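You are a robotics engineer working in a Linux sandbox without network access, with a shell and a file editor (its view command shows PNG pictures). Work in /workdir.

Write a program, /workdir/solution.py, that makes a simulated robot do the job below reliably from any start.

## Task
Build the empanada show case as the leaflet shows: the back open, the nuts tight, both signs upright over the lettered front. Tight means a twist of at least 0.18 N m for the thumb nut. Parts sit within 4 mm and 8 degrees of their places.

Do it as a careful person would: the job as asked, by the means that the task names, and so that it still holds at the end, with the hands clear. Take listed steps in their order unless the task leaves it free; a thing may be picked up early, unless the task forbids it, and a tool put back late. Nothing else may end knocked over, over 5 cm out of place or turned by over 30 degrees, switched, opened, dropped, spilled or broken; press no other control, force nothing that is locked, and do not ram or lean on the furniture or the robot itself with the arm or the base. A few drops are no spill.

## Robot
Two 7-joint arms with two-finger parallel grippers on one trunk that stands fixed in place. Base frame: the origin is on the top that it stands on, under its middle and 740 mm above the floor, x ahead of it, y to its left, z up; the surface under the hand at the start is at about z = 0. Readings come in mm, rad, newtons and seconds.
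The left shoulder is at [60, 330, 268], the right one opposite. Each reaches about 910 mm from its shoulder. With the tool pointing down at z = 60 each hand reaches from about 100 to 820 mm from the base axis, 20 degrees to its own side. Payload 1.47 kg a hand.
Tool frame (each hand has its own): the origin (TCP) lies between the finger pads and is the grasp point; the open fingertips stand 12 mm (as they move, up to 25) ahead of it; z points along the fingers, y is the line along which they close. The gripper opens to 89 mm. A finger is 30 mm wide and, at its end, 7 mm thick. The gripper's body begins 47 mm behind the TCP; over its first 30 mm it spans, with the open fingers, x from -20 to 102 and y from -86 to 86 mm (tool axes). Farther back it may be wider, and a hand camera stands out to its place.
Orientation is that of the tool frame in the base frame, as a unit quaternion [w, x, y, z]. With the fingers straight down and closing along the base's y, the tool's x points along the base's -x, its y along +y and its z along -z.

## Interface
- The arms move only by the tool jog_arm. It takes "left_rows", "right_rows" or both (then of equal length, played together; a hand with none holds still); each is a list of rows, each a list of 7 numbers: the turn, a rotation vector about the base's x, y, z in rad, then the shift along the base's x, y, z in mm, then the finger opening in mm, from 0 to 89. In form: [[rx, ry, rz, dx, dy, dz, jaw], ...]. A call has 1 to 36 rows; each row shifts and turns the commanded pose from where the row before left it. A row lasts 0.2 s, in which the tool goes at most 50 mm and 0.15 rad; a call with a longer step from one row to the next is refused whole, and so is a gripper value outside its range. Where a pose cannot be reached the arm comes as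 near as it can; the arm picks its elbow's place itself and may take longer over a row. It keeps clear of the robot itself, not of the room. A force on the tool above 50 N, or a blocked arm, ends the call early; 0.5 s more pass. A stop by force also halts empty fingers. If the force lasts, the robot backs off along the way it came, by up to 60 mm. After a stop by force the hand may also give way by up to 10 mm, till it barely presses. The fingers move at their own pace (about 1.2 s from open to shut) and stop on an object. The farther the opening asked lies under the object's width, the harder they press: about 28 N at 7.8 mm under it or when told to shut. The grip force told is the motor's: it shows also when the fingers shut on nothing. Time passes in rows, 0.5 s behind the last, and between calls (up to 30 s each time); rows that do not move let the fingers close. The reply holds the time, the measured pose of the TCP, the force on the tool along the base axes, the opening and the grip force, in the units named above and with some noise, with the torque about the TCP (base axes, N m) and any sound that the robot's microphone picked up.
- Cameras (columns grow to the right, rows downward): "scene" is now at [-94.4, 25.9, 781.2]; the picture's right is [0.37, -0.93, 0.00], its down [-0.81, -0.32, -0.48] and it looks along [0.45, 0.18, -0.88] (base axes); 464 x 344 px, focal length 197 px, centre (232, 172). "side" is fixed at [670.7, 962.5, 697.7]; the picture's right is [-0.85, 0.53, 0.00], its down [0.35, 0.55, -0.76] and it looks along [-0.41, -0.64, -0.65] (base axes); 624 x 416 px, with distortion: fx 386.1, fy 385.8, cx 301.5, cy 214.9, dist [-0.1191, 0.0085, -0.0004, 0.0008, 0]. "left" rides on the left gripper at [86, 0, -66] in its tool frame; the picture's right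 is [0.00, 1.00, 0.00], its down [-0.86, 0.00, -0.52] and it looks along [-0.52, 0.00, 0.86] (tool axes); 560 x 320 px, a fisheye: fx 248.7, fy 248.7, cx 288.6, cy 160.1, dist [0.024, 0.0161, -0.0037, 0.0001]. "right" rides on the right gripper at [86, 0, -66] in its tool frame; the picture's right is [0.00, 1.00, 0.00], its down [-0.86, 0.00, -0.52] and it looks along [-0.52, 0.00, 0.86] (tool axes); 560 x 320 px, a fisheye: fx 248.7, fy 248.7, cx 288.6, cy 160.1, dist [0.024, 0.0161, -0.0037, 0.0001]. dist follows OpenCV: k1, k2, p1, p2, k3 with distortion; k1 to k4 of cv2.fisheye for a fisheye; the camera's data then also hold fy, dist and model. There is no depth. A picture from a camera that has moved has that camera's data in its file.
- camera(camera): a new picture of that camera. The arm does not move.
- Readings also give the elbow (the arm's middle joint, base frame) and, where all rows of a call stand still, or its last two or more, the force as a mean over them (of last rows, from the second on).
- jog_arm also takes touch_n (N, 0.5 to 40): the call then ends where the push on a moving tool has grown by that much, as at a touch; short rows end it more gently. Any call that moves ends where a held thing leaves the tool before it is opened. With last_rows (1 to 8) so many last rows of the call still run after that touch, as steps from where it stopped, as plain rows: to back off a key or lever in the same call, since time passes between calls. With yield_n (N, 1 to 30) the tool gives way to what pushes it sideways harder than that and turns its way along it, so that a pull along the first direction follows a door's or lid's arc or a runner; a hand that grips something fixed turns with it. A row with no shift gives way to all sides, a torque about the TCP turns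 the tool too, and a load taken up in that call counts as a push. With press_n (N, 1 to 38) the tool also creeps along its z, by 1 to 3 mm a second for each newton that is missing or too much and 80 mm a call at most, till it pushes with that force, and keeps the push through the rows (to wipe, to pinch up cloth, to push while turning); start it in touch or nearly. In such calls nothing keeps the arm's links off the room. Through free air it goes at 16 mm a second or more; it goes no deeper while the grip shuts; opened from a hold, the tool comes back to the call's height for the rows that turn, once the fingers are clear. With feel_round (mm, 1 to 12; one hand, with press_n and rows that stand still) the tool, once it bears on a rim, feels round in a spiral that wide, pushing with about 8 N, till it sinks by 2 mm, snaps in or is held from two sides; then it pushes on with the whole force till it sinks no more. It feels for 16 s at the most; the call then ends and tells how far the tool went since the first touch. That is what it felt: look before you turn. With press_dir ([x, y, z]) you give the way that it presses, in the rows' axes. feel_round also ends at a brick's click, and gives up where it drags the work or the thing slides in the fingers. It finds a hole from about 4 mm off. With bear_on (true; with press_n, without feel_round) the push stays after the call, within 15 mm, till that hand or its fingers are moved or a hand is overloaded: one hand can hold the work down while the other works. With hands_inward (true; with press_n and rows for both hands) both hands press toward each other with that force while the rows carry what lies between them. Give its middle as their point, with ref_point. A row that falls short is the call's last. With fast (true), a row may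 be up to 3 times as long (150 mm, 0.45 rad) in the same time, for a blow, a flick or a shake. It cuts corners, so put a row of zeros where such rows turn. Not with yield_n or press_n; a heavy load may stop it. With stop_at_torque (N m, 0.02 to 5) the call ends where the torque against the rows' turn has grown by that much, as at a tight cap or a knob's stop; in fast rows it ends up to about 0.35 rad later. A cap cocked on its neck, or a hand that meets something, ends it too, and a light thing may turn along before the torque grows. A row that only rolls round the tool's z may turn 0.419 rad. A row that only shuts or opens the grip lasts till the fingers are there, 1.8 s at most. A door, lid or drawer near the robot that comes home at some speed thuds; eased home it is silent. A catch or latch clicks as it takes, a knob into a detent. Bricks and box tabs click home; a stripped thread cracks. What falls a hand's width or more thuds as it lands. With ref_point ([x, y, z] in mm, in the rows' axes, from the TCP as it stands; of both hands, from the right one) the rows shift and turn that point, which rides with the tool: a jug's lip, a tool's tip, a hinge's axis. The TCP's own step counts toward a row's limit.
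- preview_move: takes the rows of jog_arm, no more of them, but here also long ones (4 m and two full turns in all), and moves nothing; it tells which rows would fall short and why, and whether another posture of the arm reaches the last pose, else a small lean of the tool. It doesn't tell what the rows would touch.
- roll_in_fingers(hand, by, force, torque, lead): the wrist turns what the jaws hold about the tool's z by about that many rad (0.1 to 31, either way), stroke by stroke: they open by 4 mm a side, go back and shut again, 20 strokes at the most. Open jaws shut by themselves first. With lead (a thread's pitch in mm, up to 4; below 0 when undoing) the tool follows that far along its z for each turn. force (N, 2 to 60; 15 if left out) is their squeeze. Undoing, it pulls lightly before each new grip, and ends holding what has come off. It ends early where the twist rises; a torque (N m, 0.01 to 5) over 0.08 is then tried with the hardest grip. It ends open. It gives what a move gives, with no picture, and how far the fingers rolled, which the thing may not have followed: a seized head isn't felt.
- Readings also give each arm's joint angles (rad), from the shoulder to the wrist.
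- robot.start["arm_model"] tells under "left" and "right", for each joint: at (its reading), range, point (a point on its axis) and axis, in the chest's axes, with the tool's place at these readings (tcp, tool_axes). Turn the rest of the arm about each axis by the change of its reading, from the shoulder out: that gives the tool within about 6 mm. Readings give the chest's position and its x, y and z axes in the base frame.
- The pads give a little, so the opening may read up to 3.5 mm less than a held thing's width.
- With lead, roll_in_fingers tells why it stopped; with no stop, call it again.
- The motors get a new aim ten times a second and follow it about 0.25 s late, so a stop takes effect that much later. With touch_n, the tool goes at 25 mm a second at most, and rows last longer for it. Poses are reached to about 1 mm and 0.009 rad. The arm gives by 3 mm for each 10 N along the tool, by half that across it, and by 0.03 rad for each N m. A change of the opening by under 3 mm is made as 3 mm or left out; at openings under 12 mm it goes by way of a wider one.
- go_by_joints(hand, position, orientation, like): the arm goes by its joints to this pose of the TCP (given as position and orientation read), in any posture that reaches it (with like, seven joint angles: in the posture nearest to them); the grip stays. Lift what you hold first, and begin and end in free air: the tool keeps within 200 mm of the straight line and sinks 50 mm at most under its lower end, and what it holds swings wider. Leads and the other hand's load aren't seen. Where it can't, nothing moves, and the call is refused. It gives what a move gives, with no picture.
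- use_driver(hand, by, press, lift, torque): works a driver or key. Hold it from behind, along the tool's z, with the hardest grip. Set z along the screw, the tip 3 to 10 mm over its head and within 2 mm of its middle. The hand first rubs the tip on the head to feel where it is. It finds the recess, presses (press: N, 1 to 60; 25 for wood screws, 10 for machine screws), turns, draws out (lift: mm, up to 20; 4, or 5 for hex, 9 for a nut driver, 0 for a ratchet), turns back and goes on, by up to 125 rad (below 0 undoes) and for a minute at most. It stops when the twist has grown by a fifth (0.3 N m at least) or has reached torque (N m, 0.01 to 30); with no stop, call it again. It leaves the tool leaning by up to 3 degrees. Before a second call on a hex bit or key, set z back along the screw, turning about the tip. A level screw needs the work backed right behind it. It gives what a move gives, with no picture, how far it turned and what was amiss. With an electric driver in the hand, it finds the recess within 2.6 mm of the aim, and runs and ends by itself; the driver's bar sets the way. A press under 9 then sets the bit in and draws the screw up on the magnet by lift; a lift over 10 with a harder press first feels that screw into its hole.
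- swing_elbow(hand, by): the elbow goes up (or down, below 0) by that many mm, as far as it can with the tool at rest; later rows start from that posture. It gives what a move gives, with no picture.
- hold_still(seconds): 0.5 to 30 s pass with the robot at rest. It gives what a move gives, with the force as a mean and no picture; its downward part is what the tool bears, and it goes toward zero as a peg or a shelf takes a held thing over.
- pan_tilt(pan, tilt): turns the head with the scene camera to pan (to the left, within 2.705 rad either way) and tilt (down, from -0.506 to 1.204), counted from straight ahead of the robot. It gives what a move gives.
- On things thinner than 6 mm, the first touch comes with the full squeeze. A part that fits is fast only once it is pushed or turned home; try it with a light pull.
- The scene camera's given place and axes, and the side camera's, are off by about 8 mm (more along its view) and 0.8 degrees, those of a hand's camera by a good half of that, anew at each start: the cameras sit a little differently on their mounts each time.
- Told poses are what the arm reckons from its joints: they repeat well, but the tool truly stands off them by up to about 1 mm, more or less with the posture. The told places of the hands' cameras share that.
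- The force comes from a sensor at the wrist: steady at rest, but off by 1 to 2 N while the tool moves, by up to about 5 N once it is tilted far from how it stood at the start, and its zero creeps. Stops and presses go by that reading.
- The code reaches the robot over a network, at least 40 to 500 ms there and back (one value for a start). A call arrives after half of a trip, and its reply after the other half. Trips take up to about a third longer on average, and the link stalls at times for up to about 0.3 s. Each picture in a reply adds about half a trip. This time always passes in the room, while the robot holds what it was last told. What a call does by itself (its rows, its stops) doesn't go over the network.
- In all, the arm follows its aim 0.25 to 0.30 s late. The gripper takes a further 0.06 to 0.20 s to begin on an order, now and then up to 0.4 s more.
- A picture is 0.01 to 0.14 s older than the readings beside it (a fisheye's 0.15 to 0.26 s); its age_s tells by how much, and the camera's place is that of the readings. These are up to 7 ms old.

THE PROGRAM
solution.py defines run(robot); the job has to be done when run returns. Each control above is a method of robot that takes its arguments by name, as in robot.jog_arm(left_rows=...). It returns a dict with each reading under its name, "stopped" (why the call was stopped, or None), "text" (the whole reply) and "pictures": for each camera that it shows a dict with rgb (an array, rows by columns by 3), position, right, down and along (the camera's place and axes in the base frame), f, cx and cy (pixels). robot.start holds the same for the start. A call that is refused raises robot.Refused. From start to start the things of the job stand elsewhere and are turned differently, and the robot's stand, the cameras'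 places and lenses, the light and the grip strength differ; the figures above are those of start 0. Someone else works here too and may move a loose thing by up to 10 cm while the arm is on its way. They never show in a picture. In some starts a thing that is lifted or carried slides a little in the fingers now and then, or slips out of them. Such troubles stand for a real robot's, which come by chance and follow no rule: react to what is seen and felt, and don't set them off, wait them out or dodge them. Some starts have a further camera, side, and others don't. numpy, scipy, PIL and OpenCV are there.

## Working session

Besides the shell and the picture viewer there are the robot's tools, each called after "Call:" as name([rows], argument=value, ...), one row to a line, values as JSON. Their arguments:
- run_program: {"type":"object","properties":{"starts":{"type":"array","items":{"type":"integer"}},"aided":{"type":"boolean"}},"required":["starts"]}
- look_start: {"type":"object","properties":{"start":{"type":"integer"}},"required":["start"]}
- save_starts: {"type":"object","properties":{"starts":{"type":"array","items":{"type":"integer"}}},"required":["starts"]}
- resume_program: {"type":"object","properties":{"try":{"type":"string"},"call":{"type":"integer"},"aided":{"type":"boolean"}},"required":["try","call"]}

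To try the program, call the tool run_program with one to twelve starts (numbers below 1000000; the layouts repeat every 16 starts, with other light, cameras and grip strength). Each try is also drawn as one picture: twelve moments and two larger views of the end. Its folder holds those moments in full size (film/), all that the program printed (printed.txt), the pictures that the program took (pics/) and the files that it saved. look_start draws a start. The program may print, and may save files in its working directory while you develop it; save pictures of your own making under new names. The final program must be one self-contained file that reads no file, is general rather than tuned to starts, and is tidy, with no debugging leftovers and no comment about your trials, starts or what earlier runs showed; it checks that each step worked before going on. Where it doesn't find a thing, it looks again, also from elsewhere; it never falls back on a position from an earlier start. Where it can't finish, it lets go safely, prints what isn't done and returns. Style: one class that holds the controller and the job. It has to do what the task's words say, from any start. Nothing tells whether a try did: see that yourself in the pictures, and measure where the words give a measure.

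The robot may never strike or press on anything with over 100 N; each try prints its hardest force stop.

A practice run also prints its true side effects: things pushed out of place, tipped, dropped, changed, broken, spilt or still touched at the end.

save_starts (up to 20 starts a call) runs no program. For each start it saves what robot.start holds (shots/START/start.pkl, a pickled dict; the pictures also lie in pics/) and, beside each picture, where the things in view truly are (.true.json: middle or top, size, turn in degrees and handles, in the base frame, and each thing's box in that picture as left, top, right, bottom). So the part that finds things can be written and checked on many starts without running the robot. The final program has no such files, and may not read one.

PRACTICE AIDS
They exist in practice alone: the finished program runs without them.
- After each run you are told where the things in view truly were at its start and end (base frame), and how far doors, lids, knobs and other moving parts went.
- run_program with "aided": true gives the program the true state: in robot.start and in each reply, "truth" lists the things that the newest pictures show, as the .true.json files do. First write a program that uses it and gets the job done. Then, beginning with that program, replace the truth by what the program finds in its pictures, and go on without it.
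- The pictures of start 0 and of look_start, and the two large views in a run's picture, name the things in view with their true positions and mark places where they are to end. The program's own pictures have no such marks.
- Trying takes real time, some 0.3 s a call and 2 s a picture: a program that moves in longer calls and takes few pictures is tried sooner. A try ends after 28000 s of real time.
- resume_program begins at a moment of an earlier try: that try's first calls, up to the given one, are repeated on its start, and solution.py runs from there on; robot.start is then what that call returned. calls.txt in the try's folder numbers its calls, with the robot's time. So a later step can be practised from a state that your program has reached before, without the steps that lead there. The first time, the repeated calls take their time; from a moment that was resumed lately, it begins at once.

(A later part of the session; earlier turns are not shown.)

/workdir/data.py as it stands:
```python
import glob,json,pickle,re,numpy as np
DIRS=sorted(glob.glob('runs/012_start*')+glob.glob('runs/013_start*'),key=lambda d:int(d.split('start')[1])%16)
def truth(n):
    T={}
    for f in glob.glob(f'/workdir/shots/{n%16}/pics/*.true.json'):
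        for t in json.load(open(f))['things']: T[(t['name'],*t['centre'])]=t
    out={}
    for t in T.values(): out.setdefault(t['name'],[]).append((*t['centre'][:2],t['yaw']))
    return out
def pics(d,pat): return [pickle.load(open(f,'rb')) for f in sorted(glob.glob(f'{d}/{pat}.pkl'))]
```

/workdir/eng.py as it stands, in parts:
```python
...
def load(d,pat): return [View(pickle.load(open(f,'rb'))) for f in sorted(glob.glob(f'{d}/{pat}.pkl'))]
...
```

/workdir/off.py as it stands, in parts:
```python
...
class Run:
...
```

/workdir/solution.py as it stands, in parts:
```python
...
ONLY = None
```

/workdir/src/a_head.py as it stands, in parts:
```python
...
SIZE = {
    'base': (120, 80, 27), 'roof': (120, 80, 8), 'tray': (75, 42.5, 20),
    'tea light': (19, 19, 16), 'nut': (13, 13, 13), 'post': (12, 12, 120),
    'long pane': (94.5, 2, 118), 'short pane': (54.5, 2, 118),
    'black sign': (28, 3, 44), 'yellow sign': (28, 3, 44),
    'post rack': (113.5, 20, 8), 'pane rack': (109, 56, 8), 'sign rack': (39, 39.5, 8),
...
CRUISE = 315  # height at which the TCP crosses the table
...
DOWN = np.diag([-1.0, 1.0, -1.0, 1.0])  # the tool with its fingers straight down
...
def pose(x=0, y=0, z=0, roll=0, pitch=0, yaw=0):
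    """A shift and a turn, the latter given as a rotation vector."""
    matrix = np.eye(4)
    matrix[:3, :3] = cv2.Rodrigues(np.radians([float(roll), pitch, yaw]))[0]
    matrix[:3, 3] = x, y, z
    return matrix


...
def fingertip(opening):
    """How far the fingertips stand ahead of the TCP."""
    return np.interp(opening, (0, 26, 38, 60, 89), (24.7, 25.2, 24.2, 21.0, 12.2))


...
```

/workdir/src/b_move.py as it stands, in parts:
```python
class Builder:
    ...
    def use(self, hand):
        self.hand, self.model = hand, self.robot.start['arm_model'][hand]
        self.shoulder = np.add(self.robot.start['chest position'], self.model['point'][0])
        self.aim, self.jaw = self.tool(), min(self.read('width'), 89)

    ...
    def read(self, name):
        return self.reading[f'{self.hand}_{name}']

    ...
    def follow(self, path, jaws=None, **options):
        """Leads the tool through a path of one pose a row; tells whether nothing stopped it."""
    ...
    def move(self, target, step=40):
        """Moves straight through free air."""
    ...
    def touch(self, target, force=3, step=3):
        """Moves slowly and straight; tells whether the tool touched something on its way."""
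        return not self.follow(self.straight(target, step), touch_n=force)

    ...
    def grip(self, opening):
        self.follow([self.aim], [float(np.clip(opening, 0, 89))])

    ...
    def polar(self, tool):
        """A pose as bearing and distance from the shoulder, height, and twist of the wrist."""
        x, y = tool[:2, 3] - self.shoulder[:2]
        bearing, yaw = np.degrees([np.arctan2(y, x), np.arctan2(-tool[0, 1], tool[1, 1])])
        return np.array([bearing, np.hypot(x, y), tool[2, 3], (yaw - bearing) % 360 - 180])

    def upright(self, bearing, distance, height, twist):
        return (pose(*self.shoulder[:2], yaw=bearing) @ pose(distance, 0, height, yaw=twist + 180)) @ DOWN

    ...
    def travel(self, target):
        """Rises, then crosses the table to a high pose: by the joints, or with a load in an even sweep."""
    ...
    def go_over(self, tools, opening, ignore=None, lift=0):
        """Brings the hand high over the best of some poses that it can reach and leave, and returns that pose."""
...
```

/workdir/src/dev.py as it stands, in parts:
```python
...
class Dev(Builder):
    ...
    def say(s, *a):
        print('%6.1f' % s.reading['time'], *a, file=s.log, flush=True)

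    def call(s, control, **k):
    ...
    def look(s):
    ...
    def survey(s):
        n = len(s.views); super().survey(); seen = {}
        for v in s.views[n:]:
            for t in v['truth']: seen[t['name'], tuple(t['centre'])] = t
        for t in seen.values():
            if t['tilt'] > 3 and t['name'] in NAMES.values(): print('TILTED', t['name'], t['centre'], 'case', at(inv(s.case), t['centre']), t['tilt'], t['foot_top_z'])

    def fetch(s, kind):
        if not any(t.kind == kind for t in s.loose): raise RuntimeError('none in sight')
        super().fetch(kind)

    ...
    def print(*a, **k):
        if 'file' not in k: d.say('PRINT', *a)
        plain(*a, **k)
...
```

```bash
cd /workdir && mkdir -p bak/019 && cp src/*.py bak/019/ && for s in 51 62; do echo "#### $s"; ./lg runs/018_start$s/log.txt | awk '/===== roof/{f=1} /===== nut/{f=0} f' | cut -c1-210 | head -60; done
```

```text
#### 51
 709.6 ===== roof [0. 0.]
 713.4 go_b [429.4 507.5 314.9] tw-131 w 23.9 F [0.1 0. -0.9] T [-0.01,0.04,-0.01]
 715.2 fit#143 roof v64 q0.99 [425.6 508.3] d [1.2 0.2 -0.1] vs truth [0.6 -0.7] 0.0 z0 tilt 0
 719.0 7 [429.9 507.5 74.2] tw-131 w 46.0 F [-0.1 0.1 -0.4] T [-0.01,-0.01,-0.01]
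 720.3 fit#144 roof v65 q0.93 [425.3 509. ] d [-0.6 -0.5 0. ] vs truth [0.3 0. ] 0.1 z0 tilt 0
 722.1 1 [429.7 508.2 74. ] tw-131 w 46.0 F [0. 0.1 -0.4] T [-0.01,0.0,-0.01]
 724.7 8 t5 [429.5 508.4 37.4] tw-131 w 46.0 F [0. -0.1 -0.8] T [0.0,0.02,0.0]
 726.4 1 [429.2 508.4 37.3] tw-131 w 19.9 F [-0.1 0.1 -0.8] T [0.01,-0.01,-0.02]
 728.3 5 [429.3 508.1 63.6] tw-131 w 19.9 F [-0.2 -0.2 -2.9] T [0.02,-0.04,-0.02]
 730.6 7 [428.7 507.6 314.8] tw-131 w 19.9 F [-0.2 -0.4 -3.3] T [0.06,-0.04,-0.01]
 733.6 10 [378.8 224.9 315.8] case[0.8 3.7] tw-63 w 19.9 F [-0.2 0.3 -3.3] T [-0.04,-0.02,-0.02]
 735.4 truth in hand [0.8 0.3 0.8] tilt 0
 735.4 fit#145 roof v66 q0.77 [375.2 224.6] d [0.3 3.5 0.4] HELD 
 737.6 3 [379.3 226.4 219.4] case[-0.6 4.4] tw-64 w 19.9 F [-0.1 -0.1 -3. ] T [0.01,-0.01,-0.02]
 739.0 truth in hand [0.4 0.4 -0.1] tilt 0
 739.0 fit#146 roof v67 q0.87 [375.4 225.3] d [0.2 4. -0.2] HELD 
 740.9 1 [379.2 226.5 219.4] case[-0.7 4.4] tw-64 w 19.9 F [-0.2 0.1 -3. ] T [-0.01,-0.02,-0.01]
 743.3 9 t3 [379.1 226.3 203.4] case[-0.5 4.2] tw-64 w 19.9 F [-0.6 0. -3.1] T [-0.01,-0.03,0.03] stop 8: TOUCH
 744.8 truth in hand [0.1 0.2 -0.2] tilt 0
 744.8 fit#147 roof v68 q0.65 [375.2 225.5] d [-0.5 3.4 0.3] HELD 
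 747.4 5 t6 [378.9 226.2 195.4] case[-0.5 4. ] tw-64 w 19.9 F [0.1 -0.1 -3.3] T [0.01,0.02,0.01]
 749.5 8 t6 [378.9 225.9 188.9] case[-0.2 4. ] tw-64 w 19.9 F [-0.1 -0.1 -1.5] T [0.18,-0.09,-0.01] stop 6: TOUCH
 751.0 truth in hand [0.3 -0.1 -0.4] tilt 2
 751.0 fit#148 roof v69 q0.64 [374.7 226. ] d [-0.5 3.7 1.7] HELD 
 751.0 PRINT roof: the roof would not go home
 753.4 4 [379.1 227.1 314.5] case[-1.3 4.4] tw-64 w 19.9 F [0. -0.2 -3. ] T [0.04,-0.01,-0.01]
 755.1 4 [379.1 227. 314.9] case[-1.2 4.3] tw-64 w 19.9 F [0.3 0. -2.9] T [0.01,0.04,-0.01]
 756.9 truth in hand [0.5 0.5 -1.5] tilt 0
 756.9 fit#149 roof v70 q0.75 [375.4 225.5] d [0.1 4.4 0.2] HELD 
 759.1 3 [379.4 226.8 218.6] case[-1. 4.6] tw-64 w 19.9 F [-0.3 -0.1 -3.1] T [0.01,-0.04,0.0]
 760.4 truth in hand [0.2 -0.3 -0.9] tilt 0
 760.4 fit#150 roof v71 q0.66 [375.6 225.4] d [-0.2 3.9 -0.3] HELD 
 762.4 1 [379.4 226.7 218.5] case[-0.9 4.6] tw-64 w 19.9 F [-0.2 -0.1 -3.4] T [0.01,-0.05,0.0]
 764.9 8 t3 [379.2 226.5 195.5] case[-0.7 4.4] tw-64 w 19.9 F [-0.3 0. -3.1] T [-0.01,-0.04,0.01]
 767.1 8 t6 [378.6 226.6 188.1] case[-0.9 3.8] tw-64 w 19.9 F [-0.4 -0.1 -2.9] T [0.03,-0.06,0.01] stop 7: TOUCH
 768.6 truth in hand [1.1 0.2 -0.4] tilt 2
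 768.6 fit#151 roof v72 q0.63 [375.1 225.3] d [-0.2 3.4 1.6] HELD 
 768.6 PRINT roof: the roof would not go home
 771.0 4 [377.8 231.3 314.9] case[-5.7 3.7] tw-64 w 19.9 F [-0.1 -0.1 -3.5] T [0.02,-0.02,-0.01]
 772.8 4 [379. 227.4 315.4] case[-1.6 4.3] tw-64 w 19.9 F [-0.1 0.1 -3.4] T [-0.01,0.0,0.0]
 774.6 truth in hand [0.4 0.3 -1.1] tilt 1
 774.6 fit#152 roof v73 q0.70 [375.1 225.8] d [-0.4 4.7 0.2] HELD 
 776.8 3 [379. 227.2 219.4] case[-1.4 4.3] tw-64 w 19.9 F [-0.3 0.1 -3.3] T [-0.02,-0.05,-0.01]
 778.1 truth in hand [1.2 0.2 -0.6] tilt 0
 778.1 fit#153 roof v74 q0.87 [375.1 224.8] d [0.4 4.4 -0.1] HELD 
 779.9 1 [378.8 227.3 219.2] case[-1.6 4.1] tw-64 w 19.9 F [0. -0.1 -2.9] T [0.01,0.0,-0.01]
 782.7 9 t3 [378.9 227.1 194.4] case[-1.4 4.2] tw-64 w 19.9 F [-0.2 0.2 -2.8] T [-0.03,-0.04,0.0]
 784.8 8 t6 [378.8 227.2 188.4] case[-1.5 4.1] tw-64 w 19.9 F [-0.3 0.2 -2.9] T [-0.04,-0.01,0.02] stop 6: TOUCH
 786.4 truth in hand [0.8 0.3 0.2] tilt 2
 786.4 fit#154 roof v75 q0.62 [375.1 225.6] d [-0.6 3.2 1.8] HELD 
 786.4 PRINT roof: the roof would not go home
 788.8 4 [377.8 235.6 314.8] case[-9.9 4.3] tw-65 w 19.9 F [-0.3 0. -3.3] T [-0.01,-0.04,0.0]
 788.8 PRINT roof: the roof would not go in
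 791.8 10 [430.3 509.9 315.4] tw-131 w 19.9 F [0.1 -0.1 -3.1] T [0.01,-0.01,-0.01]
 793.5 truth in hand [0.5 -0.5 -0.9] tilt 0
 793.5 fit#155 roof v76 q0.62 [425.6 508.3] d [0.2 4.6 -0.1] HELD 
 796.3 6 [430.4 510.4 78.4] tw-131 w 19.9 F [-0.2 0.1 -3.3] T [-0.04,-0.05,0.01]
 800.4 16 t2 [430.4 509.4 37.1] tw-131 w 19.9 F [-0.4 -0.2 -3.2] T [0.02,-0.07,0.01] stop 16: TOUCH
 802.1 1 [430.6 509.6 37.3] tw-131 w 45.6 F [-0.1 -0.2 -0.9] T [0.0,-0.01,0.0]
 803.5 2 [430.7 512.6 67.2] tw-131 w 45.6 F [0.2 0.3 -1.1] T [-0.07,0.05,-0.02]
#### 62
 752.3 ===== roof [0. 0.]
 758.9 go_b [454.1 540.9 315.3] tw87 w 23.9 F [0.6 0.2 -0.5] T [-0.03,0.1,0.01]
 760.8 fit#146 roof v66 q1.00 [450.1 538.4] d [0.5 -0.4 0. ] vs truth [0.1 1.4] 0.2 z0 tilt 0
 763.9 7 [454.3 540.2 74.2] tw87 w 46.0 F [0.9 0.1 -0.6] T [0.01,0.15,0.02]
 765.3 fit#147 roof v67 q0.98 [450.3 537.8] d [0.6 0. -0.2] vs truth [0.3 0.8] -0.0 z0 tilt 0
 767.2 1 [454.4 539.2 74.1] tw87 w 46.0 F [0.5 0.2 -0.4] T [-0.02,0.1,0.01]
 769.8 8 t5 [454.7 539.7 37.1] tw87 w 46.0 F [0.2 0.3 -0.5] T [-0.04,0.04,0.02]
 771.5 1 [454.6 539.7 37.3] tw87 w 19.9 F [0. -0.1 -0.3] T [-0.14,0.01,-0.04]
 773.5 5 [454.5 539.3 63.2] tw87 w 19.9 F [0.7 0.1 -3. ] T [0.01,0.12,0.0]
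 775.9 7 [453.4 539.5 314.8] tw87 w 19.9 F [0. -0.1 -3.2] T [0.03,0.0,0.0]
 779.2 12 [401.6 211.2 315. ] case[0.2 4.1] tw109 w 19.9 F [0.4 -0.2 -2.7] T [0.04,0.04,0.01]
 781.1 truth in hand [-0.7 -0.9 0.4] tilt 0
 781.1 fit#148 roof v68 q0.78 [397.9 211.7] d [0.1 3.1 0.1] HELD 
 783.4 3 [402.2 211.5 219.8] case[-0.1 4.7] tw109 w 19.9 F [0.2 0.1 -2.9] T [0.0,0.03,0.01]
 784.8 truth in hand [0.4 -0.1 -0.1] tilt 0
 784.8 fit#149 roof v69 q0.76 [398.1 211.7] d [-0. 4. 0.1] HELD 
 786.6 1 [402.1 211.7 219.8] case[-0.3 4.6] tw109 w 19.9 F [0.3 0.1 -3.1] T [-0.01,0.04,0.01]
 789.1 9 t3 [402. 211.2 204.2] case[0.2 4.5] tw109 w 19.9 F [0.3 0.4 -2.9] T [-0.06,0.05,0.01] stop 8: TOUCH
 790.7 truth in hand [-0.1 -0.9 -0.7] tilt 0
 790.7 fit#150 roof v70 q0.61 [397.9 210.8] d [0.4 3.7 -0.5] HELD 
 793.3 5 t6 [401.4 211.8 194.7] case[-0.4 3.9] tw109 w 19.9 F [0.6 -0.6 -2.7] T [0.01,0.07,-0.02]
 795.1 8 t6 [401.7 211.7 192.8] case[-0.3 4.2] tw109 w 19.9 F [-0.1 -0.2 -2.3] T [0.09,0.02,-0.01] stop 4: TOUCH
 796.6 truth in hand [0.6 -0.7 -0.3] tilt 0
 796.6 fit#151 roof v71 q0.83 [397.7 211.8] d [-0.4 4.4 -0.2] HELD 
 796.6 PRINT roof: the roof would not go home
 799.1 4 [401.5 212.5 315.3] case[-1.1 4. ] tw109 w 19.9 F [0.5 0.3 -2.9] T [-0.04,0.08,0.02]
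 801.0 4 [402.1 211.3 315.7] case[0.1 4.6] tw109 w 19.9 F [0.3 0.4 -3.2] T [-0.04,0.05,0.02]
 802.9 truth in hand [-0.6 -0.9 -0.2] tilt 0
 802.9 fit#152 roof v72 q0.79 [397.9 211.3] d [0.2 3.8 -0.1] HELD 
 805.1 3 [402. 211.9 219. ] case[-0.5 4.5] tw109 w 19.9 F [0.2 0.1 -3. ] T [-0.01,0.02,0.01]
 806.5 truth in hand [0.1 -0.8 -0.8] tilt 0
 806.5 fit#153 roof v73 q0.82 [397.8 211.9] d [0.1 4.4 0.1] HELD 
 808.4 1 [401.6 211.4 218.5] case[-0. 4.1] tw109 w 19.9 F [0.3 0.2 -2.8] T [-0.01,0.04,0.01]
 811.0 8 t3 [401.6 211.4 194.3] case[-0. 4.1] tw109 w 19.9 F [0.2 0.1 -2.9] T [-0.02,0.04,0.02]
 813.1 8 t6 [401.7 211.5 188.3] case[-0.1 4.2] tw109 w 19.9 F [0.2 0.1 -2.9] T [-0.01,0.03,0.01] stop 6: TOUCH
 814.6 truth in hand [0.7 -0.9 0.2] tilt 2
 814.6 fit#154 roof v74 q0.90 [398. 211.4] d [-0.1 4.2 -1.7] HELD 
 814.6 PRINT roof: the roof would not go home
 817.2 4 [401.2 211.6 315.3] case[-0.2 3.7] tw109 w 19.9 F [0.2 0.2 -3. ] T [-0.01,0.05,0.01]
 818.9 4 [401.8 210.5 316. ] case[0.9 4.3] tw109 w 19.9 F [0.4 0. -3. ] T [0.01,0.06,0.03]
 820.8 truth in hand [-0.6 -0.7 0.6] tilt 0
 820.8 fit#155 roof v75 q0.97 [397.8 211.3] d [0.2 3.6 -0. ] HELD 
 823.1 3 [402.2 210.8 219.7] case[0.6 4.7] tw109 w 19.9 F [0.6 0.2 -2.7] T [-0.02,0.09,0.02]
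 824.5 truth in hand [-0.1 0.2 -0.1] tilt 0
 824.5 fit#156 roof v76 q0.68 [397.9 211.8] d [0.3 4.1 -0.1] HELD 
 826.5 1 [401.9 211.3 218.7] case[0.1 4.4] tw109 w 19.9 F [0.3 0.3 -2.9] T [-0.03,0.05,0.03]
 828.9 9 t3 [402. 211. 204.1] case[0.4 4.5] tw109 w 19.9 F [0.3 -0.6 -2.7] T [0.06,0.06,0.02] stop 8: TOUCH
 830.5 truth in hand [0.3 -0.2 -0.4] tilt 0
 830.5 fit#157 roof v77 q0.88 [398.3 212.1] d [-0.4 4. 0.1] HELD 
 833.1 5 t6 [402.1 211.1 194.8] case[0.3 4.6] tw109 w 19.9 F [0.1 -0.4 -2.7] T [-0.04,0.04,-0.03]
 834.8 8 t6 [402. 210.8 192.8] case[0.6 4.5] tw109 w 19.9 F [0.1 -0.4 -2.6] T [0.0,0.08,0.03] stop 4: TOUCH
 836.3 truth in hand [0.2 -1. 0.1] tilt 0
 836.3 fit#158 roof v78 q0.80 [398.1 212.1] d [-0.3 4. -0.4] HELD 
 836.3 PRINT roof: the roof would not go home
 838.9 4 [401.1 206.7 314.8] case[4.7 3.7] tw109 w 19.9 F [0.6 0.4 -2.9] T [-0.04,0.09,0.01]
 838.9 PRINT roof: the roof would not go in
 842.4 12 [454.8 538.4 315.2] tw87 w 19.9 F [0.2 0.1 -2.9] T [0.01,0.03,0.01]
 844.3 truth in hand [-1.2 -0. -0.8] tilt 0
 844.3 fit#159 roof v79 q0.62 [450.7 537.7] d [0.5 3.3 -0.3] HELD 
 847.3 6 [454.5 538.2 77.9] tw87 w 19.9 F [0.6 0.3 -2.6] T [-0.03,0.11,0.03]
```

```bash
cd /workdir && ./lg runs/018_start57/log.txt | awk '/===== nut/{f++} f==1' | cut -c1-230 | head -70
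```

```text
 658.0 ===== nut [102. -62.]
 670.8 go_b [257.7 308.3 315.2] tw156 w 45.5 F [0.2 0.2 0. ] T [-0.04,0.05,-0.02]
 672.2 fit#148 nut v69 q0.91 [257. 307.7] d [-0.7 -0.2] vs truth [-1. 0.7] 0.0 z0 tilt 0
 675.1 7 [257. 307.7 53.3] tw156 w 45.5 F [0.3 -0.3 0.2] T [0.05,0.05,-0.01]
 676.3 fit#149 nut v70 q0.82 [257.5 307.7] d [0.6 -0. ] vs truth [-0.5 0.7] 0.0 z0 tilt 0
 677.5 1 [257.9 308.3 53.8] tw156 w 45.5 F [0.3 0. -0.1] T [0.0,0.06,-0.02]
 679.4 5 t5 [259.7 308.5 28.9] tw156 w 45.5 F [0.2 0.1 -0.2] T [-0.01,0.04,-0.02]
 681.1 1 [260.6 307.8 28.8] tw156 w 26.0 F [0.4 0. 0.1] T [0.0,0.04,-0.01]
 683.4 4 [258.5 308. 51. ] tw156 w 26.0 F [0.2 0.3 -0.6] T [-0.04,0.03,-0.01]
 685.7 7 [256.8 308. 315.4] tw156 w 26.0 F [0.3 0. -0.6] T [-0.01,0.06,-0.02]
 689.8 10 [321.1 137.2 315.3] case[101.4 -62.1] tw132 w 26.0 F [0.1 0.1 -0.7] T [-0.03,0.03,-0.01]
 691.1 truth in hand [1.9 0.1 0.3] tilt 1
 691.1 fit#150 nut v71 q0.79 [321.1 137.1] d [0.8] HELD 
 691.1 fit#151 base v71 q0.88 [399.3 227.1] d [-0.4 0.1 0. ] vs truth [0.3 1.1] 0.4 z0 tilt 0
 692.8 3 [321.1 137.5 213.2] case[101.4 -62.2] tw132 w 26.0 F [0.2 0.3 -0.5] T [-0.04,0.06,0.0]
 694.0 truth in hand [2.3 0.1 -3. ] tilt 1
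 694.0 fit#152 nut v72 q0.80 [321.1 137.7] d [4.4] HELD 
 694.0 fit#153 base v72 q0.86 [399.8 226.7] d [0.3 0.6 -0. ] vs truth [0.8 0.7] 0.4 z0 tilt 0
 695.3 1 [321.9 136.8 212.8] case[101.6 -61.9] tw132 w 26.0 F [0.1 0. -0.5] T [0.0,0.04,-0.01]
 697.7 9 t3 [322. 137. 195.9] case[101.4 -61.8] tw132 w 26.0 F [0.1 -0.2 0.2] T [0.0,0.03,0.0] stop 8: TOUCH
 699.0 truth in hand [2. 0.2 -2.9] tilt 1
 699.0 fit#154 nut v73 q0.69 [322. 137.] d [3.9] HELD 
 702.2 6 [322. 136.9 194.9] case[101.5 -61.8] tw165 w 22.0 F [0.2 0. -0.1] T [0.01,0.03,-0.01]
 706.4 15 {'stop_at_torque': 0.1} [322.3 136.9 195. ] case[101.5 -61.5] tw-165 w 22.0 F [0.2 0.1 -0.1] T [-0.02,0.04,-0.02]
 706.4 PRINT nut: the nut came off its rod
 707.7 1 [322.4 136.8 195.1] case[101.5 -61.4] tw-165 w 46.0 F [0.3 0. -0.1] T [-0.01,0.06,-0.01]
 709.2 4 [321.6 137.4 315. ] case[101.1 -62.3] tw-165 w 46.0 F [0.3 0.4 0.2] T [-0.06,0.05,-0.01]
 712.8 go_b [400.1 560.7 370. ] tw-34 w 46.0 F [0.3 0. -0.4] T [-0.01,0.03,-0.02]
 716.8 go_b [299.7 400.7 370.3] tw-106 w 46.0 F [0.2 0.1 0. ] T [0.0,0.04,-0.02]
 721.6 go_b [400.3 300.5 369.7] case[-72.8 -11.8] tw5 w 46.0 F [0.2 -0.1 -0.4] T [0.02,0.04,-0.02]
 726.4 go_b [299.6 200.6 370.1] case[42.4 -94.5] tw118 w 46.0 F [0.2 0.1 -0.2] T [0.01,0.05,-0.01]
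 730.3 go_b [220.7 -19.1 370.1] tw155 w 46.0 F [0.2 0.1 -0.2] T [-0.01,0.05,-0.01]
 735.3 go_b [300.2 -170.2 370.3] tw64 w 46.0 F [0.2 0. -0.1] T [0.0,0.05,-0.02]
 739.1 go_b [379.8 -1.2 369.8] tw46 w 46.0 F [-0.1 -0.1 -0.3] T [0.02,0.0,-0.01]
 740.3 fit#155 base v80 q0.86 [399.3 226.6] d [0.2 -0.5 -0. ] vs truth [0.3 0.6] 0.4 z0 tilt 0
 740.3 fit#184 long pane v80 q0.04 [151.7 510.6] d [-0.1 -0.2 0.3] vs truth [-186.3 274.6] 35.0 z27 tilt 0
 740.3 fit#185 short pane v80 q0.01 [173.6 570.7] d [0.3 -0.2 -0. ] vs truth [-242.4 242.7] 33.7 z27 tilt 0
 740.3 fit#186 short pane v80 q0.18 [252.1 505.9] d [-1.5 0.6 0. ] vs truth [-163.9 177.9] 33.8 z27 tilt 0
 740.3 PRINT TILTED thumb nut [315.0,170.0,162.0] case [69.9 -73.7 162. ] 180 [155.0,168.0]
 774.4 go_b [241.3 129.4 315.1] tw153 w 46.0 F [0. 0.2 -0.2] T [0.01,0.02,-0.01]
 775.8 fit#193 nut v81 q0.88 [197.4 292.7] d [-0.4 -0.5] vs truth [69.4 42.7] 0.0 z0 tilt 0
 778.4 8 [201.8 275.8 51.7] tw126 w 46.0 F [-0.1 0.1 -0.2] T [0.01,0.02,-0.02]
 779.6 fit#194 nut v82 q0.87 [197.5 293.1] d [0.2 0.5] vs truth [69.5 43.1] 0.0 z0 tilt 0
 780.9 1 [202.1 275.5 52.1] tw126 w 46.0 F [0. -0.1 -0.2] T [0.02,0.03,-0.01]
 782.6 5 t5 [199.2 288.1 30.4] tw122 w 46.0 F [0.1 -0.3 -0.3] T [0.06,0.03,-0.01]
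 784.7 1 [199.2 288. 30.4] tw122 w 25.3 F [0. 0. 0.1] T [0.02,0.02,-0.02]
 786.2 4 [201.8 277.4 49.8] tw125 w 25.3 F [-0.1 -0.1 -0.7] T [0.04,0.02,-0.03]
 788.5 8 [241.3 128.8 316.1] tw153 w 25.3 F [0.3 -0.2 -0.9] T [0.05,0.06,0.0]
 793.6 9 [297.5 -6.6 315.2] tw115 w 25.3 F [-0.2 -0.2 -0.5] T [0.04,-0.01,-0.02]
 793.6 prev 24 [297.5 -6.6 315.2] tw115 w 25.3 F [-0.2 -0.2 -0.5] T [0.04,-0.01,-0.02] left hand would fall short: row 24 (row 24: the arm would meet the other arm; short by 21.0 mm and 0.0 rad; no clear posture reaches the last p
 797.6 15 [265.1 -28.2 316. ] tw30 w 25.3 F [-0.1 0.1 -0.5] T [-0.04,-0.02,-0.03]
 799.0 truth in hand [-117.3 -197. 81.2] tilt 180
 799.0 fit#195 nut v83 q0.67 [270.2 -31. ] d [6.9] HELD 
 801.4 7 [265.6 -28.4 67.9] tw30 w 25.3 F [0.4 -0.1 -0.9] T [0.01,0.05,-0.01]
 805.3 16 t2 [266. -28.4 30.2] tw30 w 25.3 F [-0.6 0.2 0.3] T [0.01,-0.04,0.01] stop 16: TOUCH
 806.9 1 [266. -28.4 30.2] tw30 w 45.5 F [-0.2 -0.1 -0.3] T [0.01,-0.03,0.01]
 808.2 3 [252.1 -20.9 55.8] tw31 w 45.5 F [0.1 0. -0.4] T [-0.02,-0.01,-0.02]
 811.3 8 [123.4 52.8 316.4] tw47 w 45.5 F [-0.6 -0.5 0.1] T [0.07,-0.03,0.03]
 815.5 go_b [269.9 -31.3 315.3] tw-30 w 45.5 F [0.1 -0.2 -0.3] T [0.03,0.02,-0.02]
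 816.8 fit#196 nut v84 q1.00 [270.5 -31.4] d [-0.3 0.4] vs truth [-44.5 -201.4] 0.0 z155 tilt 180
 819.3 7 [270.5 -30.6 53.1] tw-30 w 45.5 F [-0.6 0.4 -0.9] T [-0.06,-0.07,-0.01]
 820.5 fit#197 nut v85 q0.76 [270.2 -30.5] d [-0.4 -0.9] vs truth [-44.8 -200.5] 0.0 z155 tilt 180
 821.8 1 [269.9 -29.9 53.2] tw-30 w 45.5 F [0. -0.2 -0.1] T [0.03,0.02,-0.02]
 823.5 5 t5 [270. -30.5 28.2] tw-30 w 45.5 F [0. 0. 0.] T [0.0,0.02,-0.01]
 825.0 1 [270. -30.5 28.3] tw-30 w 25.3 F [-0.2 0. -0.1] T [0.0,0.0,-0.01]
 826.6 4 [269.7 -30.2 50.2] tw-30 w 25.3 F [-0.1 0. -0.7] T [0.0,0.01,-0.01]
 828.8 7 [270.3 -29.8 315.4] tw-30 w 25.3 F [0.2 0. -0.7] T [0.0,0.05,-0.01]
 832.0 8 [321.1 137.3 315.2] case[101.1 -62.2] tw-63 w 25.3 F [0. -0.1 -0.8] T [0.02,0.01,0.0]
 833.4 truth in hand [-32. 11.4 131.1] tilt 180
 833.4 fit#198 nut v86 q0.71 [321.1 136.9] d [4.4] HELD 
```

```bash
cd /workdir && cat show.py && python3 show.py v/a.png 2 1.5 start0/pics/000_scene.png start0/pics/000_side.png && for s in 49 60 61; do echo "### $s"; grep -n -B3 -E "left the fingers" runs/018_start$s/log.txt | cut -c1-200; done
```

```text
import sys,cv2,numpy as np
# show.py out cols scale files...   (hand pictures are turned upright)
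out,cols,sc=sys.argv[1],int(sys.argv[2]),float(sys.argv[3])
ims=[]
for f in sys.argv[4:]:
    i=cv2.imread(f)
    if i.shape[:2]==(320,560): i=i[::-1,::-1]
    i=cv2.resize(i,None,fx=sc,fy=sc,interpolation=cv2.INTER_CUBIC)
    cv2.putText(i,f.split('/')[-1][:-4],(5,16),0,0.55,(0,255,255),1)
    ims.append(i)
h=max(i.shape[0] for i in ims); w=max(i.shape[1] for i in ims)
M=np.zeros(((len(ims)+cols-1)//cols*h,cols*w,3),np.uint8)
for k,i in enumerate(ims): M[(k//cols)*h:(k//cols)*h+i.shape[0],(k%cols)*w:(k%cols)*w+i.shape[1]]=i
cv2.imwrite(out,M)
### 49
113- 186.4    jog_ 5  [ 362.4 -122.1   43.7]  tw145 j3 0.01 w 84.8 F [ 0.3  0.3 -1.7] T [-0.03, 0.03, 0.0]
114- 188.4    jog_ 7  [ 362.1 -122.3  314.2]  tw145 j3 0.02 w 84.8 F [ 0.3  0.  -2.3] T [0.02, 0.04, 0.01]
115- 190.1    jog_ 11  [414.   23.3 315.7]  tw131 j3 -0.08 w 75.6 F [-0.3 -0.2  0. ] T [0.05, -0.06, 0.0] heard: thud stopped in row 6: the held thing left the tool
116: 190.1 PRINT tray: the tray left the fingers
--
307- 480.0    jog_ 5  [209.6 498.5 139.8]  tw63 j3 -0.01 w 4.0 F [ 0.4  0.  -1. ] T [0.03, 0.06, 0.01]
308- 481.6    jog_ 5  [209.3 498.3 315.4]  tw63 j3 -0.01 w 4.0 F [ 0.4  0.4 -0.6] T [-0.05, 0.06, 0.01]
309- 485.4    jog_ 17  [402.8 301.8 314.9] case[-109.2   -1.3] tw9 j3 0.18 w 0.0 F [ 0.5  0.1 -0.2] T [0.01, 0.08, 0.01] heard: thud stopped in row 17: the held thing left the tool
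310: 485.4 PRINT short pane: the short pane left the fingers
--
691-1077.1    jog_ 5  [126.6 567.5 139.1]  tw37 j3 0.01 w 4.0 F [ 0.3 -0.2 -1.2] T [0.07, 0.06, 0.02]
692-1078.8    jog_ 5  [126.1 567.2 314.7]  tw37 j3 0.01 w 4.0 F [ 0.4 -0.2 -1.1] T [0.08, 0.07, 0.02]
693-1080.7    jog_ 36  [202.7 562.4 315.4]  tw10 j3 0.02 w 0.0 F [ 0.2 -0.1 -0.1] T [0.06, 0.04, 0.01] heard: thud stopped in row 7: the held thing left the tool
694:1080.7 PRINT short pane: the short pane left the fingers
### 60
318- 598.0    jog_ 1  [221.4 519.7 113.6]  tw-129 j3 -0.07 w 4.0 F [ 0.4 -0.1  0.2] T [0.03, -0.01, 0.0]
319- 599.8    jog_ 5  [221.4 520.1 139.7]  tw-129 j3 -0.07 w 4.0 F [-0.2 -0.1 -1. ] T [0.01, -0.02, -0.02]
320- 601.6    jog_ 5  [221.  519.5 313.1]  tw-129 j3 -0.04 w 0.0 F [-0.4 -0.1  0.3] T [-0.01, -0.05, -0.01] stopped in row 5: the held thing left the tool
321: 601.6 PRINT long pane: the long pane left the fingers
--
396- 731.0    jog_ 5 {'touch_n': 5} [259.1 197.3  29. ]  tw-146 j3 -0.05 w 45.6 F [ 0.5  0.  -0.4] T [-0.01, 0.08, 0.01]
397- 732.7    jog_ 1  [259.1 197.3  29.1]  tw-146 j3 -0.05 w 25.7 F [ 0.5  0.2 -0.2] T [-0.04, 0.09, 0.01]
398- 734.4    jog_ 4  [259.2 197.4  50.7]  tw-146 j3 -0.05 w 16.4 F [0.4 0.1 0.2] T [-0.02, 0.06, 0.0] stopped in row 4: the held thing left the tool
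399: 734.4 PRINT nut: the nut left the fingers
### 61
110- 174.0    jog_ 1  [ 369.5 -134.4   18. ]  tw-41 j3 0.03 w 84.7 F [-0.6  0.1  0.2] T [-0.03, -0.09, -0.01]
111- 175.6    jog_ 5  [ 369.6 -133.9   43.5]  tw-41 j3 0.04 w 84.7 F [-0.6  0.5 -1.1] T [-0.06, -0.1, -0.01]
112- 177.8    jog_ 7  [ 369.8 -134.   316.4]  tw-41 j3 0.09 w 75.7 F [-0.4  0.3 -0.1] T [-0.03, -0.06, 0.0] heard: thud stopped in row 7: the held thing left the tool
113: 177.8 PRINT tray: the tray left the fingers
--
209- 323.0    jog_ 5  [ 227.1 -134.9  139.2]  tw-15 j3 0.04 w 24.1 F [-0.2 -0.3 -1. ] T [0.06, -0.03, -0.01]
210- 324.7    jog_ 5  [ 226.6 -134.4  314.7]  tw-15 j3 0.07 w 24.1 F [-0.4 -0.2 -0.8] T [0.05, -0.08, 0.0]
211- 327.1    jog_ 11  [396.5  51.2 315.1]  tw-56 j3 -0.17 w 14.5 F [-0.5 -0.3  0.4] T [0.07, -0.07, -0.01] heard: thud stopped in row 9: the held thing left the tool
212: 327.1 PRINT post: the post left the fingers
--
371- 566.5    jog_ 5  [245.2 535.3 139.4]  tw43 j3 -0.02 w 4.1 F [-0.5  0.1 -0.5] T [0.0, -0.08, 0.0]
372- 568.2    jog_ 5  [244.6 535.1 315.3]  tw43 j3 -0.02 w 4.1 F [-0.4  0.1 -0.1] T [0.01, -0.08, -0.01]
373- 571.8    jog_ 16  [383.6 317.3 315.4] case[-106.1   -0.7] tw-4 j3 0.18 w 0.0 F [-0.1  0.5  0.5] T [-0.06, -0.02, -0.01] heard: thud stopped in row 16: the held thing left the tool
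374: 571.8 PRINT short pane: the short pane left the fingers
```

View /workdir/v/a.png

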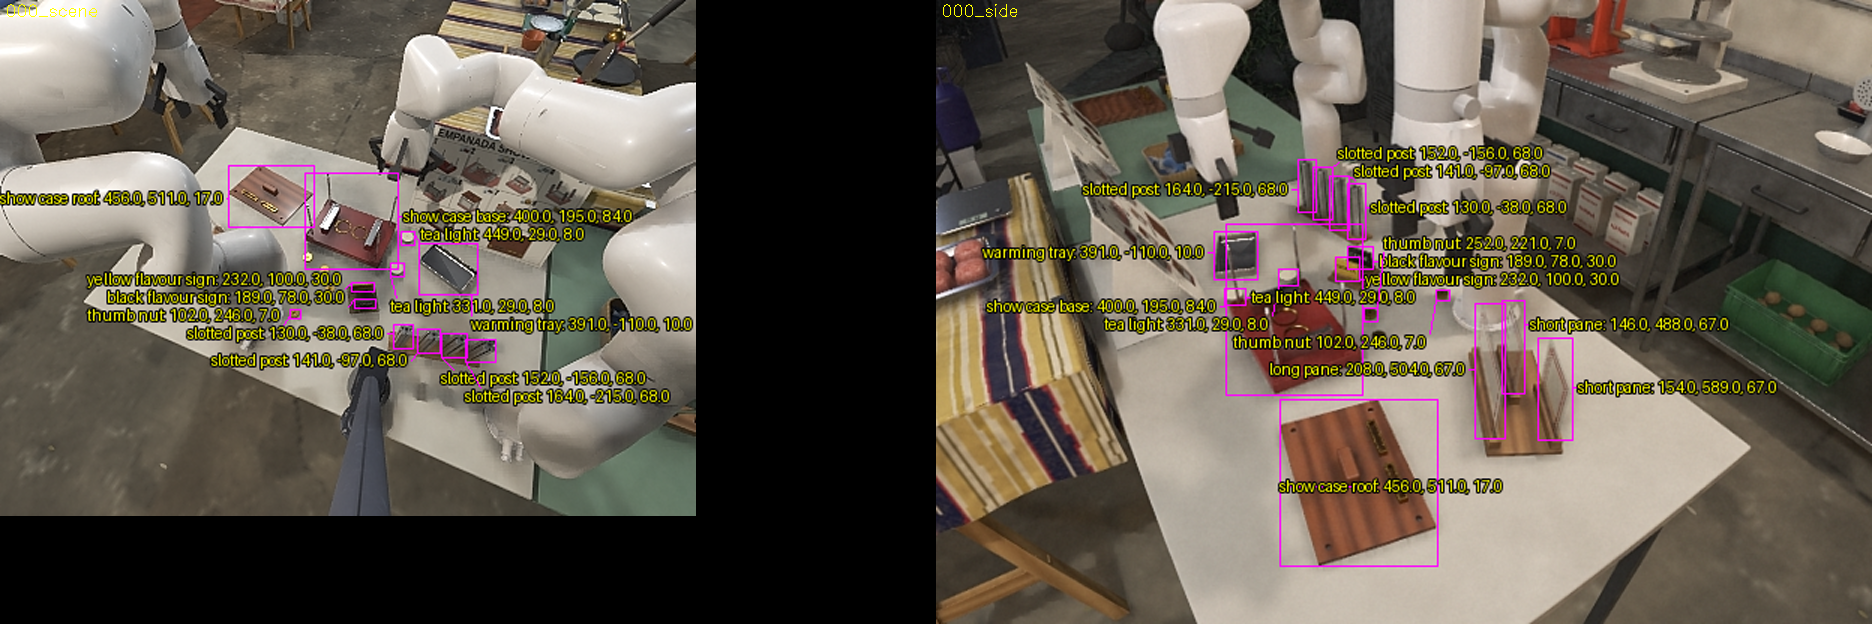

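```bash
cd /workdir && ./lg runs/018_start51/log.txt | awk '/===== nut/{f++} f==3' | cut -c1-330 | head -24; grep -c "not where it was" runs/01[5678]*/log.txt | grep -v ":0"; cat > t.py <<'E'
import pickle
r=pickle.load(open('runs/019_start0/reach.pkl','rb'))
print(type(r),len(r)); 
for x in (list(r.items()) if isinstance(r,dict) else r)[:3]: print(x)
E
python3 t.py
```

```text
1352.6 ===== nut [-102. 62.]
1364.4 go_b [277.4 442.1 314.9] tw18 w 46.4 F [-0.3 -0.3 -1.6] T [-0.05,0.04,0.01]
1364.4 prev 24 [277.4 442.1 314.9] tw18 w 46.4 F [-0.3 -0.3 -1.6] T [-0.05,0.04,0.01] left hand would fall short: row 7,8 (row 7: the arm would meet the robot's body; short by 12.0 mm and 0.0 rad; another posture of the arm reaches the last pose)
1369.5 go_b [278.1 442. 314.5] tw-162 w 46.4 F [0. 0. -1.3] T [-0.07,0.06,0.02]
1369.5 prev 24 [278.1 442. 314.5] tw-162 w 46.4 F [0. 0. -1.3] T [-0.07,0.06,0.02] left hand would fall short: row 7,8 (row 7: the arm would meet the robot's body; short by 12.0 mm and 0.0 rad; another posture of the arm reaches the last pose)
1374.1 go_b [243.2 175.5 314.5] case[30. -137.8] tw-20 w 46.4 F [0.3 -0.2 -1. ] T [0.1,0.09,0.0]
1374.1 prev 24 [243.2 175.5 314.5] case[30. -137.8] tw-20 w 46.4 F [0.3 -0.2 -1. ] T [0.1,0.09,0.0] left hand would fall short: row 7,8 (row 7: the arm would meet the robot's body; short by 17.0 mm and 0.0 rad; another posture of the arm reaches the last pose)
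1379.2 go_b [243.4 175.3 314.8] case[30.3 -137.7] tw160 w 46.4 F [-0.3 -0.4 -0.9] T [0.11,0.01,-0.04]
1379.2 prev 24 [243.4 175.3 314.8] case[30.3 -137.7] tw160 w 46.4 F [-0.3 -0.4 -0.9] T [0.11,0.01,-0.04] left hand would fall short: row 7,8 (row 7: the arm would meet the robot's body; short by 17.0 mm and 0.0 rad; another posture of the arm reaches the last pose)
1383.7 go_b [258.8 381.2 315.2] tw16 w 46.4 F [-0.1 0.1 -1.3] T [-0.05,0.03,0.01]
1383.7 prev 24 [258.8 381.2 315.2] tw16 w 46.4 F [-0.1 0.1 -1.3] T [-0.05,0.03,0.01] left hand would fall short: row 7,8 (row 7: the arm would meet the robot's body; short by 14.0 mm and 0.0 rad; another posture of the arm reaches the last pose)
1386.2 go_b [240.7 239.7 314.9] case[-33.8 -130.5] tw-18 w 46.4 F [0. -0.2 -1. ] T [0.06,0.05,-0.03]
1386.2 prev 24 [240.7 239.7 314.9] case[-33.8 -130.5] tw-18 w 46.4 F [0. -0.2 -1. ] T [0.06,0.05,-0.03] left hand would fall short: row 7,8 (row 7: the arm would meet the robot's body; short by 19.0 mm and 0.0 rad; another posture of the arm reaches the last pose)
1388.8 go_b [270.8 352.3 315.2] tw9 w 46.4 F [-0.2 -0.2 -1.4] T [0.0,0.04,0.0]
1388.8 prev 24 [270.8 352.3 315.2] tw9 w 46.4 F [-0.2 -0.2 -1.4] T [0.0,0.04,0.0] left hand would fall short: row 8 (row 8: the arm would meet the robot's body; short by 32.0 mm and 0.0 rad; another posture of the arm reaches the last pose)
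1390.8 go_b [240. 404.7 315. ] tw22 w 46.4 F [-0.1 -0.4 -1.2] T [0.01,0.03,0.0]
1390.8 prev 24 [240. 404.7 315. ] tw22 w 46.4 F [-0.1 -0.4 -1.2] T [0.01,0.03,0.0] left hand would fall short: row 7,8 (row 7: the arm would meet the robot's body; short by 35.0 mm and 0.0 rad; another posture of the arm reaches the last pose)
1390.8 PRINT nut: the arm could not reach
1392.3 1 [241. 405.3 315. ] tw22 w 46.4 F [-0.2 -0.2 -1.1] T [-0.02,0.01,0.02]
1394.5 go_b [400. 559.9 370. ] tw-34 w 46.4 F [0. -1. -0.9] T [0.13,-0.02,0.02]
1399.1 go_b [299.9 400. 370.1] tw-106 w 46.4 F [-0.4 -0.3 -0.8] T [0.02,-0.05,0.02]
1404.7 go_b [400.3 299.6 369.7] case[-68.5 36.4] tw5 w 46.4 F [-0.3 -0.6 -0.8] T [0.08,-0.06,0.03]
1410.3 go_b [300.1 200.1 370.1] case[14.4 -77.8] tw118 w 46.4 F [0.1 -0.6 -0.7] T [0.11,0.02,0.0]
1414.8 go_b [220.8 -19.5 370.1] tw155 w 46.4 F [-0.3 -0.6 -0.9] T [0.11,-0.02,-0.02]
runs/015_start11/log.txt:2
runs/015_start2/log.txt:2
runs/015_start5/log.txt:2
runs/015_start6/log.txt:2
runs/016_start34/log.txt:1
runs/016_start36/log.txt:2
runs/016_start37/log.txt:1
runs/016_start43/log.txt:1
runs/018_start49/log.txt:1
runs/018_start55/log.txt:1
runs/018_start60/log.txt:1
runs/018_start62/log.txt:1
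<class 'list'> 80
(array([[-8.47100671e-01,  5.00000000e-01, -1.80056806e-01,
         1.21082319e+02],
       [ 4.89073800e-01,  8.66025404e-01,  1.03955845e-01,
         2.94691842e+02],
       [ 2.07911691e-01,  0.00000000e+00, -9.78147601e-01,
         3.15328069e+01],
       [ 0.00000000e+00,  0.00000000e+00,  0.00000000e+00,
         1.00000000e+00]]), '4thearmwbody')
(array([[-8.02964772e-01,  5.00000000e-01, -3.24418826e-01,
         1.25132728e+02],
       [ 4.63591927e-01,  8.66025404e-01,  1.87303297e-01,
         2.92353337e+02],
       [ 3.74606593e-01,  0.00000000e+00, -9.27183855e-01,
         3.19256623e+01],
       [ 0.00000000e+00,  0.00000000e+00,  0.00000000e+00,
         1.00000000e+00]]), '6thearmwbody')
(array([[-7.50000000e-01,  5.00000000e-01, -4.33012702e-01,
         1.28377223e+02],
       [ 4.33012702e-01,  8.66025404e-01,  2.50000000e-01,
         2.90480127e+02],
       [ 5.00000000e-01,  0.00000000e+00, -8.66025404e-01,
         3.16506351e+01],
       [ 0.00000000e+00,  0.00000000e+00,  0.00000000e+00,
         1.00000000e+00]]), '10thearmwbody')
```

```bash
cd /workdir && grep -h -B1 "not where it was" runs/01[678]*/log.txt | cut -c1-150; grep -l "not where it was" runs/01[678]*/log.txt; cat > t.py <<'E'
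from off import *
r=Run('018_start51'); s=r.s
T={}
for m in r.views[-8:]:
    for t in m['truth']: T[t['name'],tuple(t['centre'])]=t
for t in T.values(): print(t['name'],t['centre'],t['yaw'])
E
python3 t.py
```

```text
 134.6  fit#49 tea light v17 q0.08 [261.4  24.4] d [-1.1 -5. ]  vs truth [-96.6   0.4] 0.0 z0 tilt 0
 134.6 PRINT tea light: the tea light is not where it was
--
1409.9  fit#205 base v111 q0.23 [388.1 213.9] d [ 0.4  0.4 -0.8]  vs truth [0.1 1.9] -0.4 z0 tilt 0
1409.9 PRINT black sign: the case is not where it was
--
1416.4  fit#209 base v113 q0.37 [386.3 213.6] d [ 0.1 -1.5 -0.6]  vs truth [-1.7  1.6] -0.2 z0 tilt 0
1416.4 PRINT black sign: the case is not where it was
--
 806.7  fit#259 roof v93 q0.01 [457.4 525.5] d [ 0.1  8.4 -1.6]  vs truth [-72.6  25.5] -3.7 z0 tilt 0
 806.7 PRINT roof: the roof is not where it was
--
 107.6  fit#42 tea light v12 q0.10 [352.2  27.6] d [-2.6 -8.8]  vs truth [-29.8 -22.4] 0.0 z0 tilt 0
 107.6 PRINT tea light: the tea light is not where it was
--
1393.0  fit#332 nut v138 q0.06 [257.  146.4] d [-2.8 -5.9]  vs truth [  97.  -144.6] 0.0 z0 tilt 0
1393.0 PRINT nut: the nut is not where it was
--
1275.2  fit#361 nut v133 q0.26 [250.4 251.6] d [ 8.7 -0.9]  vs truth [  75.4 -106.4] 0.0 z0 tilt 0
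1275.2 PRINT nut: the nut is not where it was
--
1226.2  fit#209 nut v100 q0.28 [209.5 547.8] d [7.4 6.7]  vs truth [-0.5 15.8] 0.0 z30 tilt 0
1226.2 PRINT nut: the nut is not where it was
--
 160.1  fit#49 tea light v17 q0.22 [288.6  31.5] d [-0.  -0.9]  vs truth [15.6 90.5] 0.0 z0 tilt 0
 160.1 PRINT tea light: the tea light is not where it was
runs/016_start34/log.txt
runs/016_start36/log.txt
runs/016_start37/log.txt
runs/016_start43/log.txt
runs/018_start49/log.txt
runs/018_start55/log.txt
runs/018_start60/log.txt
runs/018_start62/log.txt
show case base [374.0, 225.0, 84.0] -81.0
tea light [379.0, 197.0, 35.0] 18.0
tea light [371.0, 253.0, 35.0] -101.0
warming tray [375.0, 226.0, 63.0] -82.0
slotted post [328.0, 115.0, 87.0] -81.0
slotted post [451.0, 134.0, 87.0] -171.0
slotted post [420.0, 336.0, 87.0] 98.0
slotted post [297.0, 317.0, 87.0] 9.0
long pane [313.0, 216.0, 86.0] -82.0
short pane [358.0, 327.0, 86.0] -172.0
short pane [390.0, 125.0, 86.0] 8.0
show case roof [375.0, 226.0, 164.0] -81.0
black flavour sign [318.0, 259.0, 177.0] 99.0
yellow flavour sign [174.0, 114.0, 30.0] -67.0
thumb nut [135.0, 270.0, 7.0] -103.0
thumb nut [157.0, 322.0, 7.0] -100.0
yellow flavour sign [330.0, 177.0, 291.0] -81.0
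yellow flavour sign [330.0, 176.0, 210.0] -82.0
yellow flavour sign [331.0, 177.0, 187.0] -82.0
yellow flavour sign [330.0, 177.0, 177.0] -82.0
```

```bash
cd /workdir && cat > mk.sh <<'E'
#!/bin/bash
# mk.sh [final | python expression for ONLY] [experiment file]
cd /workdir; cat src/a_head.py src/b_move.py src/b_see.py src/c_*.py > solution.py
if [ "$1" != final ]; then cat src/dev.py >> solution.py; echo "ONLY = ${1:-None}" >> solution.py; [ -n "$2" ] && cat $2 >> solution.py; fi
python3 -m py_compile solution.py && wc -l solution.py
E
cat > x1.py <<'E'

def job(s):
    s.use('right'); s.travel(s.upright(-65, 470, CRUISE + 85, 35)); s.use('left')
    s.survey()
    s.fetch('short pane')
    # lay it flat at the left of the table
    spot = pose(300, 660, 0, yaw=0)
    tool = spot @ pose(z=3, roll=35) @ inv(s.hold)
    if abs(s.polar(tool)[3]) > 120: tool = spot @ pose(z=3, roll=35) @ pose(yaw=180) @ inv(s.hold)
    s.travel(pose(z=CRUISE - tool[2, 3]) @ tool); s.move(tool); s.held = None
    s.grip(89); s.move(s.aim @ pose(z=-60)); s.travel(pose(300, 600, CRUISE, yaw=90) @ DOWN)
    def where():
        s.look(); t = min((t for t in s.truth if t['name'] == 'short pane'), key=lambda t: t['centre'][2]); s.say('PANE', t); return t
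    t = where(); c = np.array(t['centre'], float); yaw = t['yaw']
    def fz(tag):
        r = s.call('hold_still', seconds=0.5); s.say(tag, s.read('ft_force'), s.read('position'), s.read('torque'))
    # friction of the fingers on the table
    s.grip(0); p = pose(150, 700, 40, yaw=90) @ DOWN
    s.move(pose(z=200) @ p); s.move(p); fz('zero'); s.touch(pose(z=-25) @ p, 3); fz('touch')
    s.move(pose(z=s.tool()[2, 3] - 2.5 - s.aim[2, 3]) @ s.aim); fz('press')
    for k in range(4):
        s.follow([pose(x=3 * (i + 1)) @ s.aim for i in range(2)]); fz('drag table')
    s.move(pose(z=60) @ s.aim)
    # friction of the pane on the table
    p = pose(*c[:2], 45, yaw=90) @ DOWN
    s.grip(60); s.move(pose(z=40) @ p); s.move(p); fz('zero'); s.touch(pose(z=-30) @ p, 3); fz('touch')
    s.move(pose(z=s.tool()[2, 3] - 2.5 - s.aim[2, 3]) @ s.aim); fz('press')
    for k in range(4):
        s.follow([pose(x=-3 * (i + 1)) @ s.aim for i in range(2)]); fz('drag pane')
    s.move(pose(z=100) @ s.aim); t = where(); c = np.array(t['centre'], float); yaw = t['yaw']
    # corner pinch
    P = pose(*c[:2], 0, yaw=yaw)
    for depth, squeeze in ((18, 9), (30, 9), (18, 4)):
        corner = P @ pose(-54.5, 59, 0, yaw=135)      # x points out of the corner
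        p = corner @ pose(15 - depth, 0, 24.5, yaw=180) @ DOWN
        s.travel(pose(z=CRUISE - 24.5) @ p); s.grip(2 * depth + 14); s.move(pose(z=15) @ p)
        s.touch(pose(z=-6) @ p, 2); fz('table'); s.move(pose(z=s.tool()[2, 3] + 25.2 - fingertip(2 * depth + 14) - (25.2 - fingertip(2 * depth)) + 0.3 - s.aim[2, 3]) @ s.aim)
        s.grip(2 * depth - squeeze); fz('gripped'); s.look()
        s.move(pose(z=20) @ s.aim, 4); fz('lifted'); t = where()
        s.call('hold_still', seconds=3); t = where()
        s.move(pose(z=-19) @ s.aim, 4); s.grip(89); s.move(pose(z=100) @ s.aim); t = where()
        P = pose(*t['centre'][:2], 0, yaw=t['yaw'])
    # what the parts look like from close by
    for kind in ('black sign', 'yellow sign', 'nut', 'post'):
        th = [t for t in s.loose if t.kind == kind][0]
        s.go_over([th.where @ pose(yaw=a) @ pose(-40, 0, SIZE[kind][2] + 70, pitch=-20) @ DOWN for a in (90, -90)], 89); s.look()
Dev.run = job
E
./mk.sh None x1.py
```

```text
1264 solution.py
```

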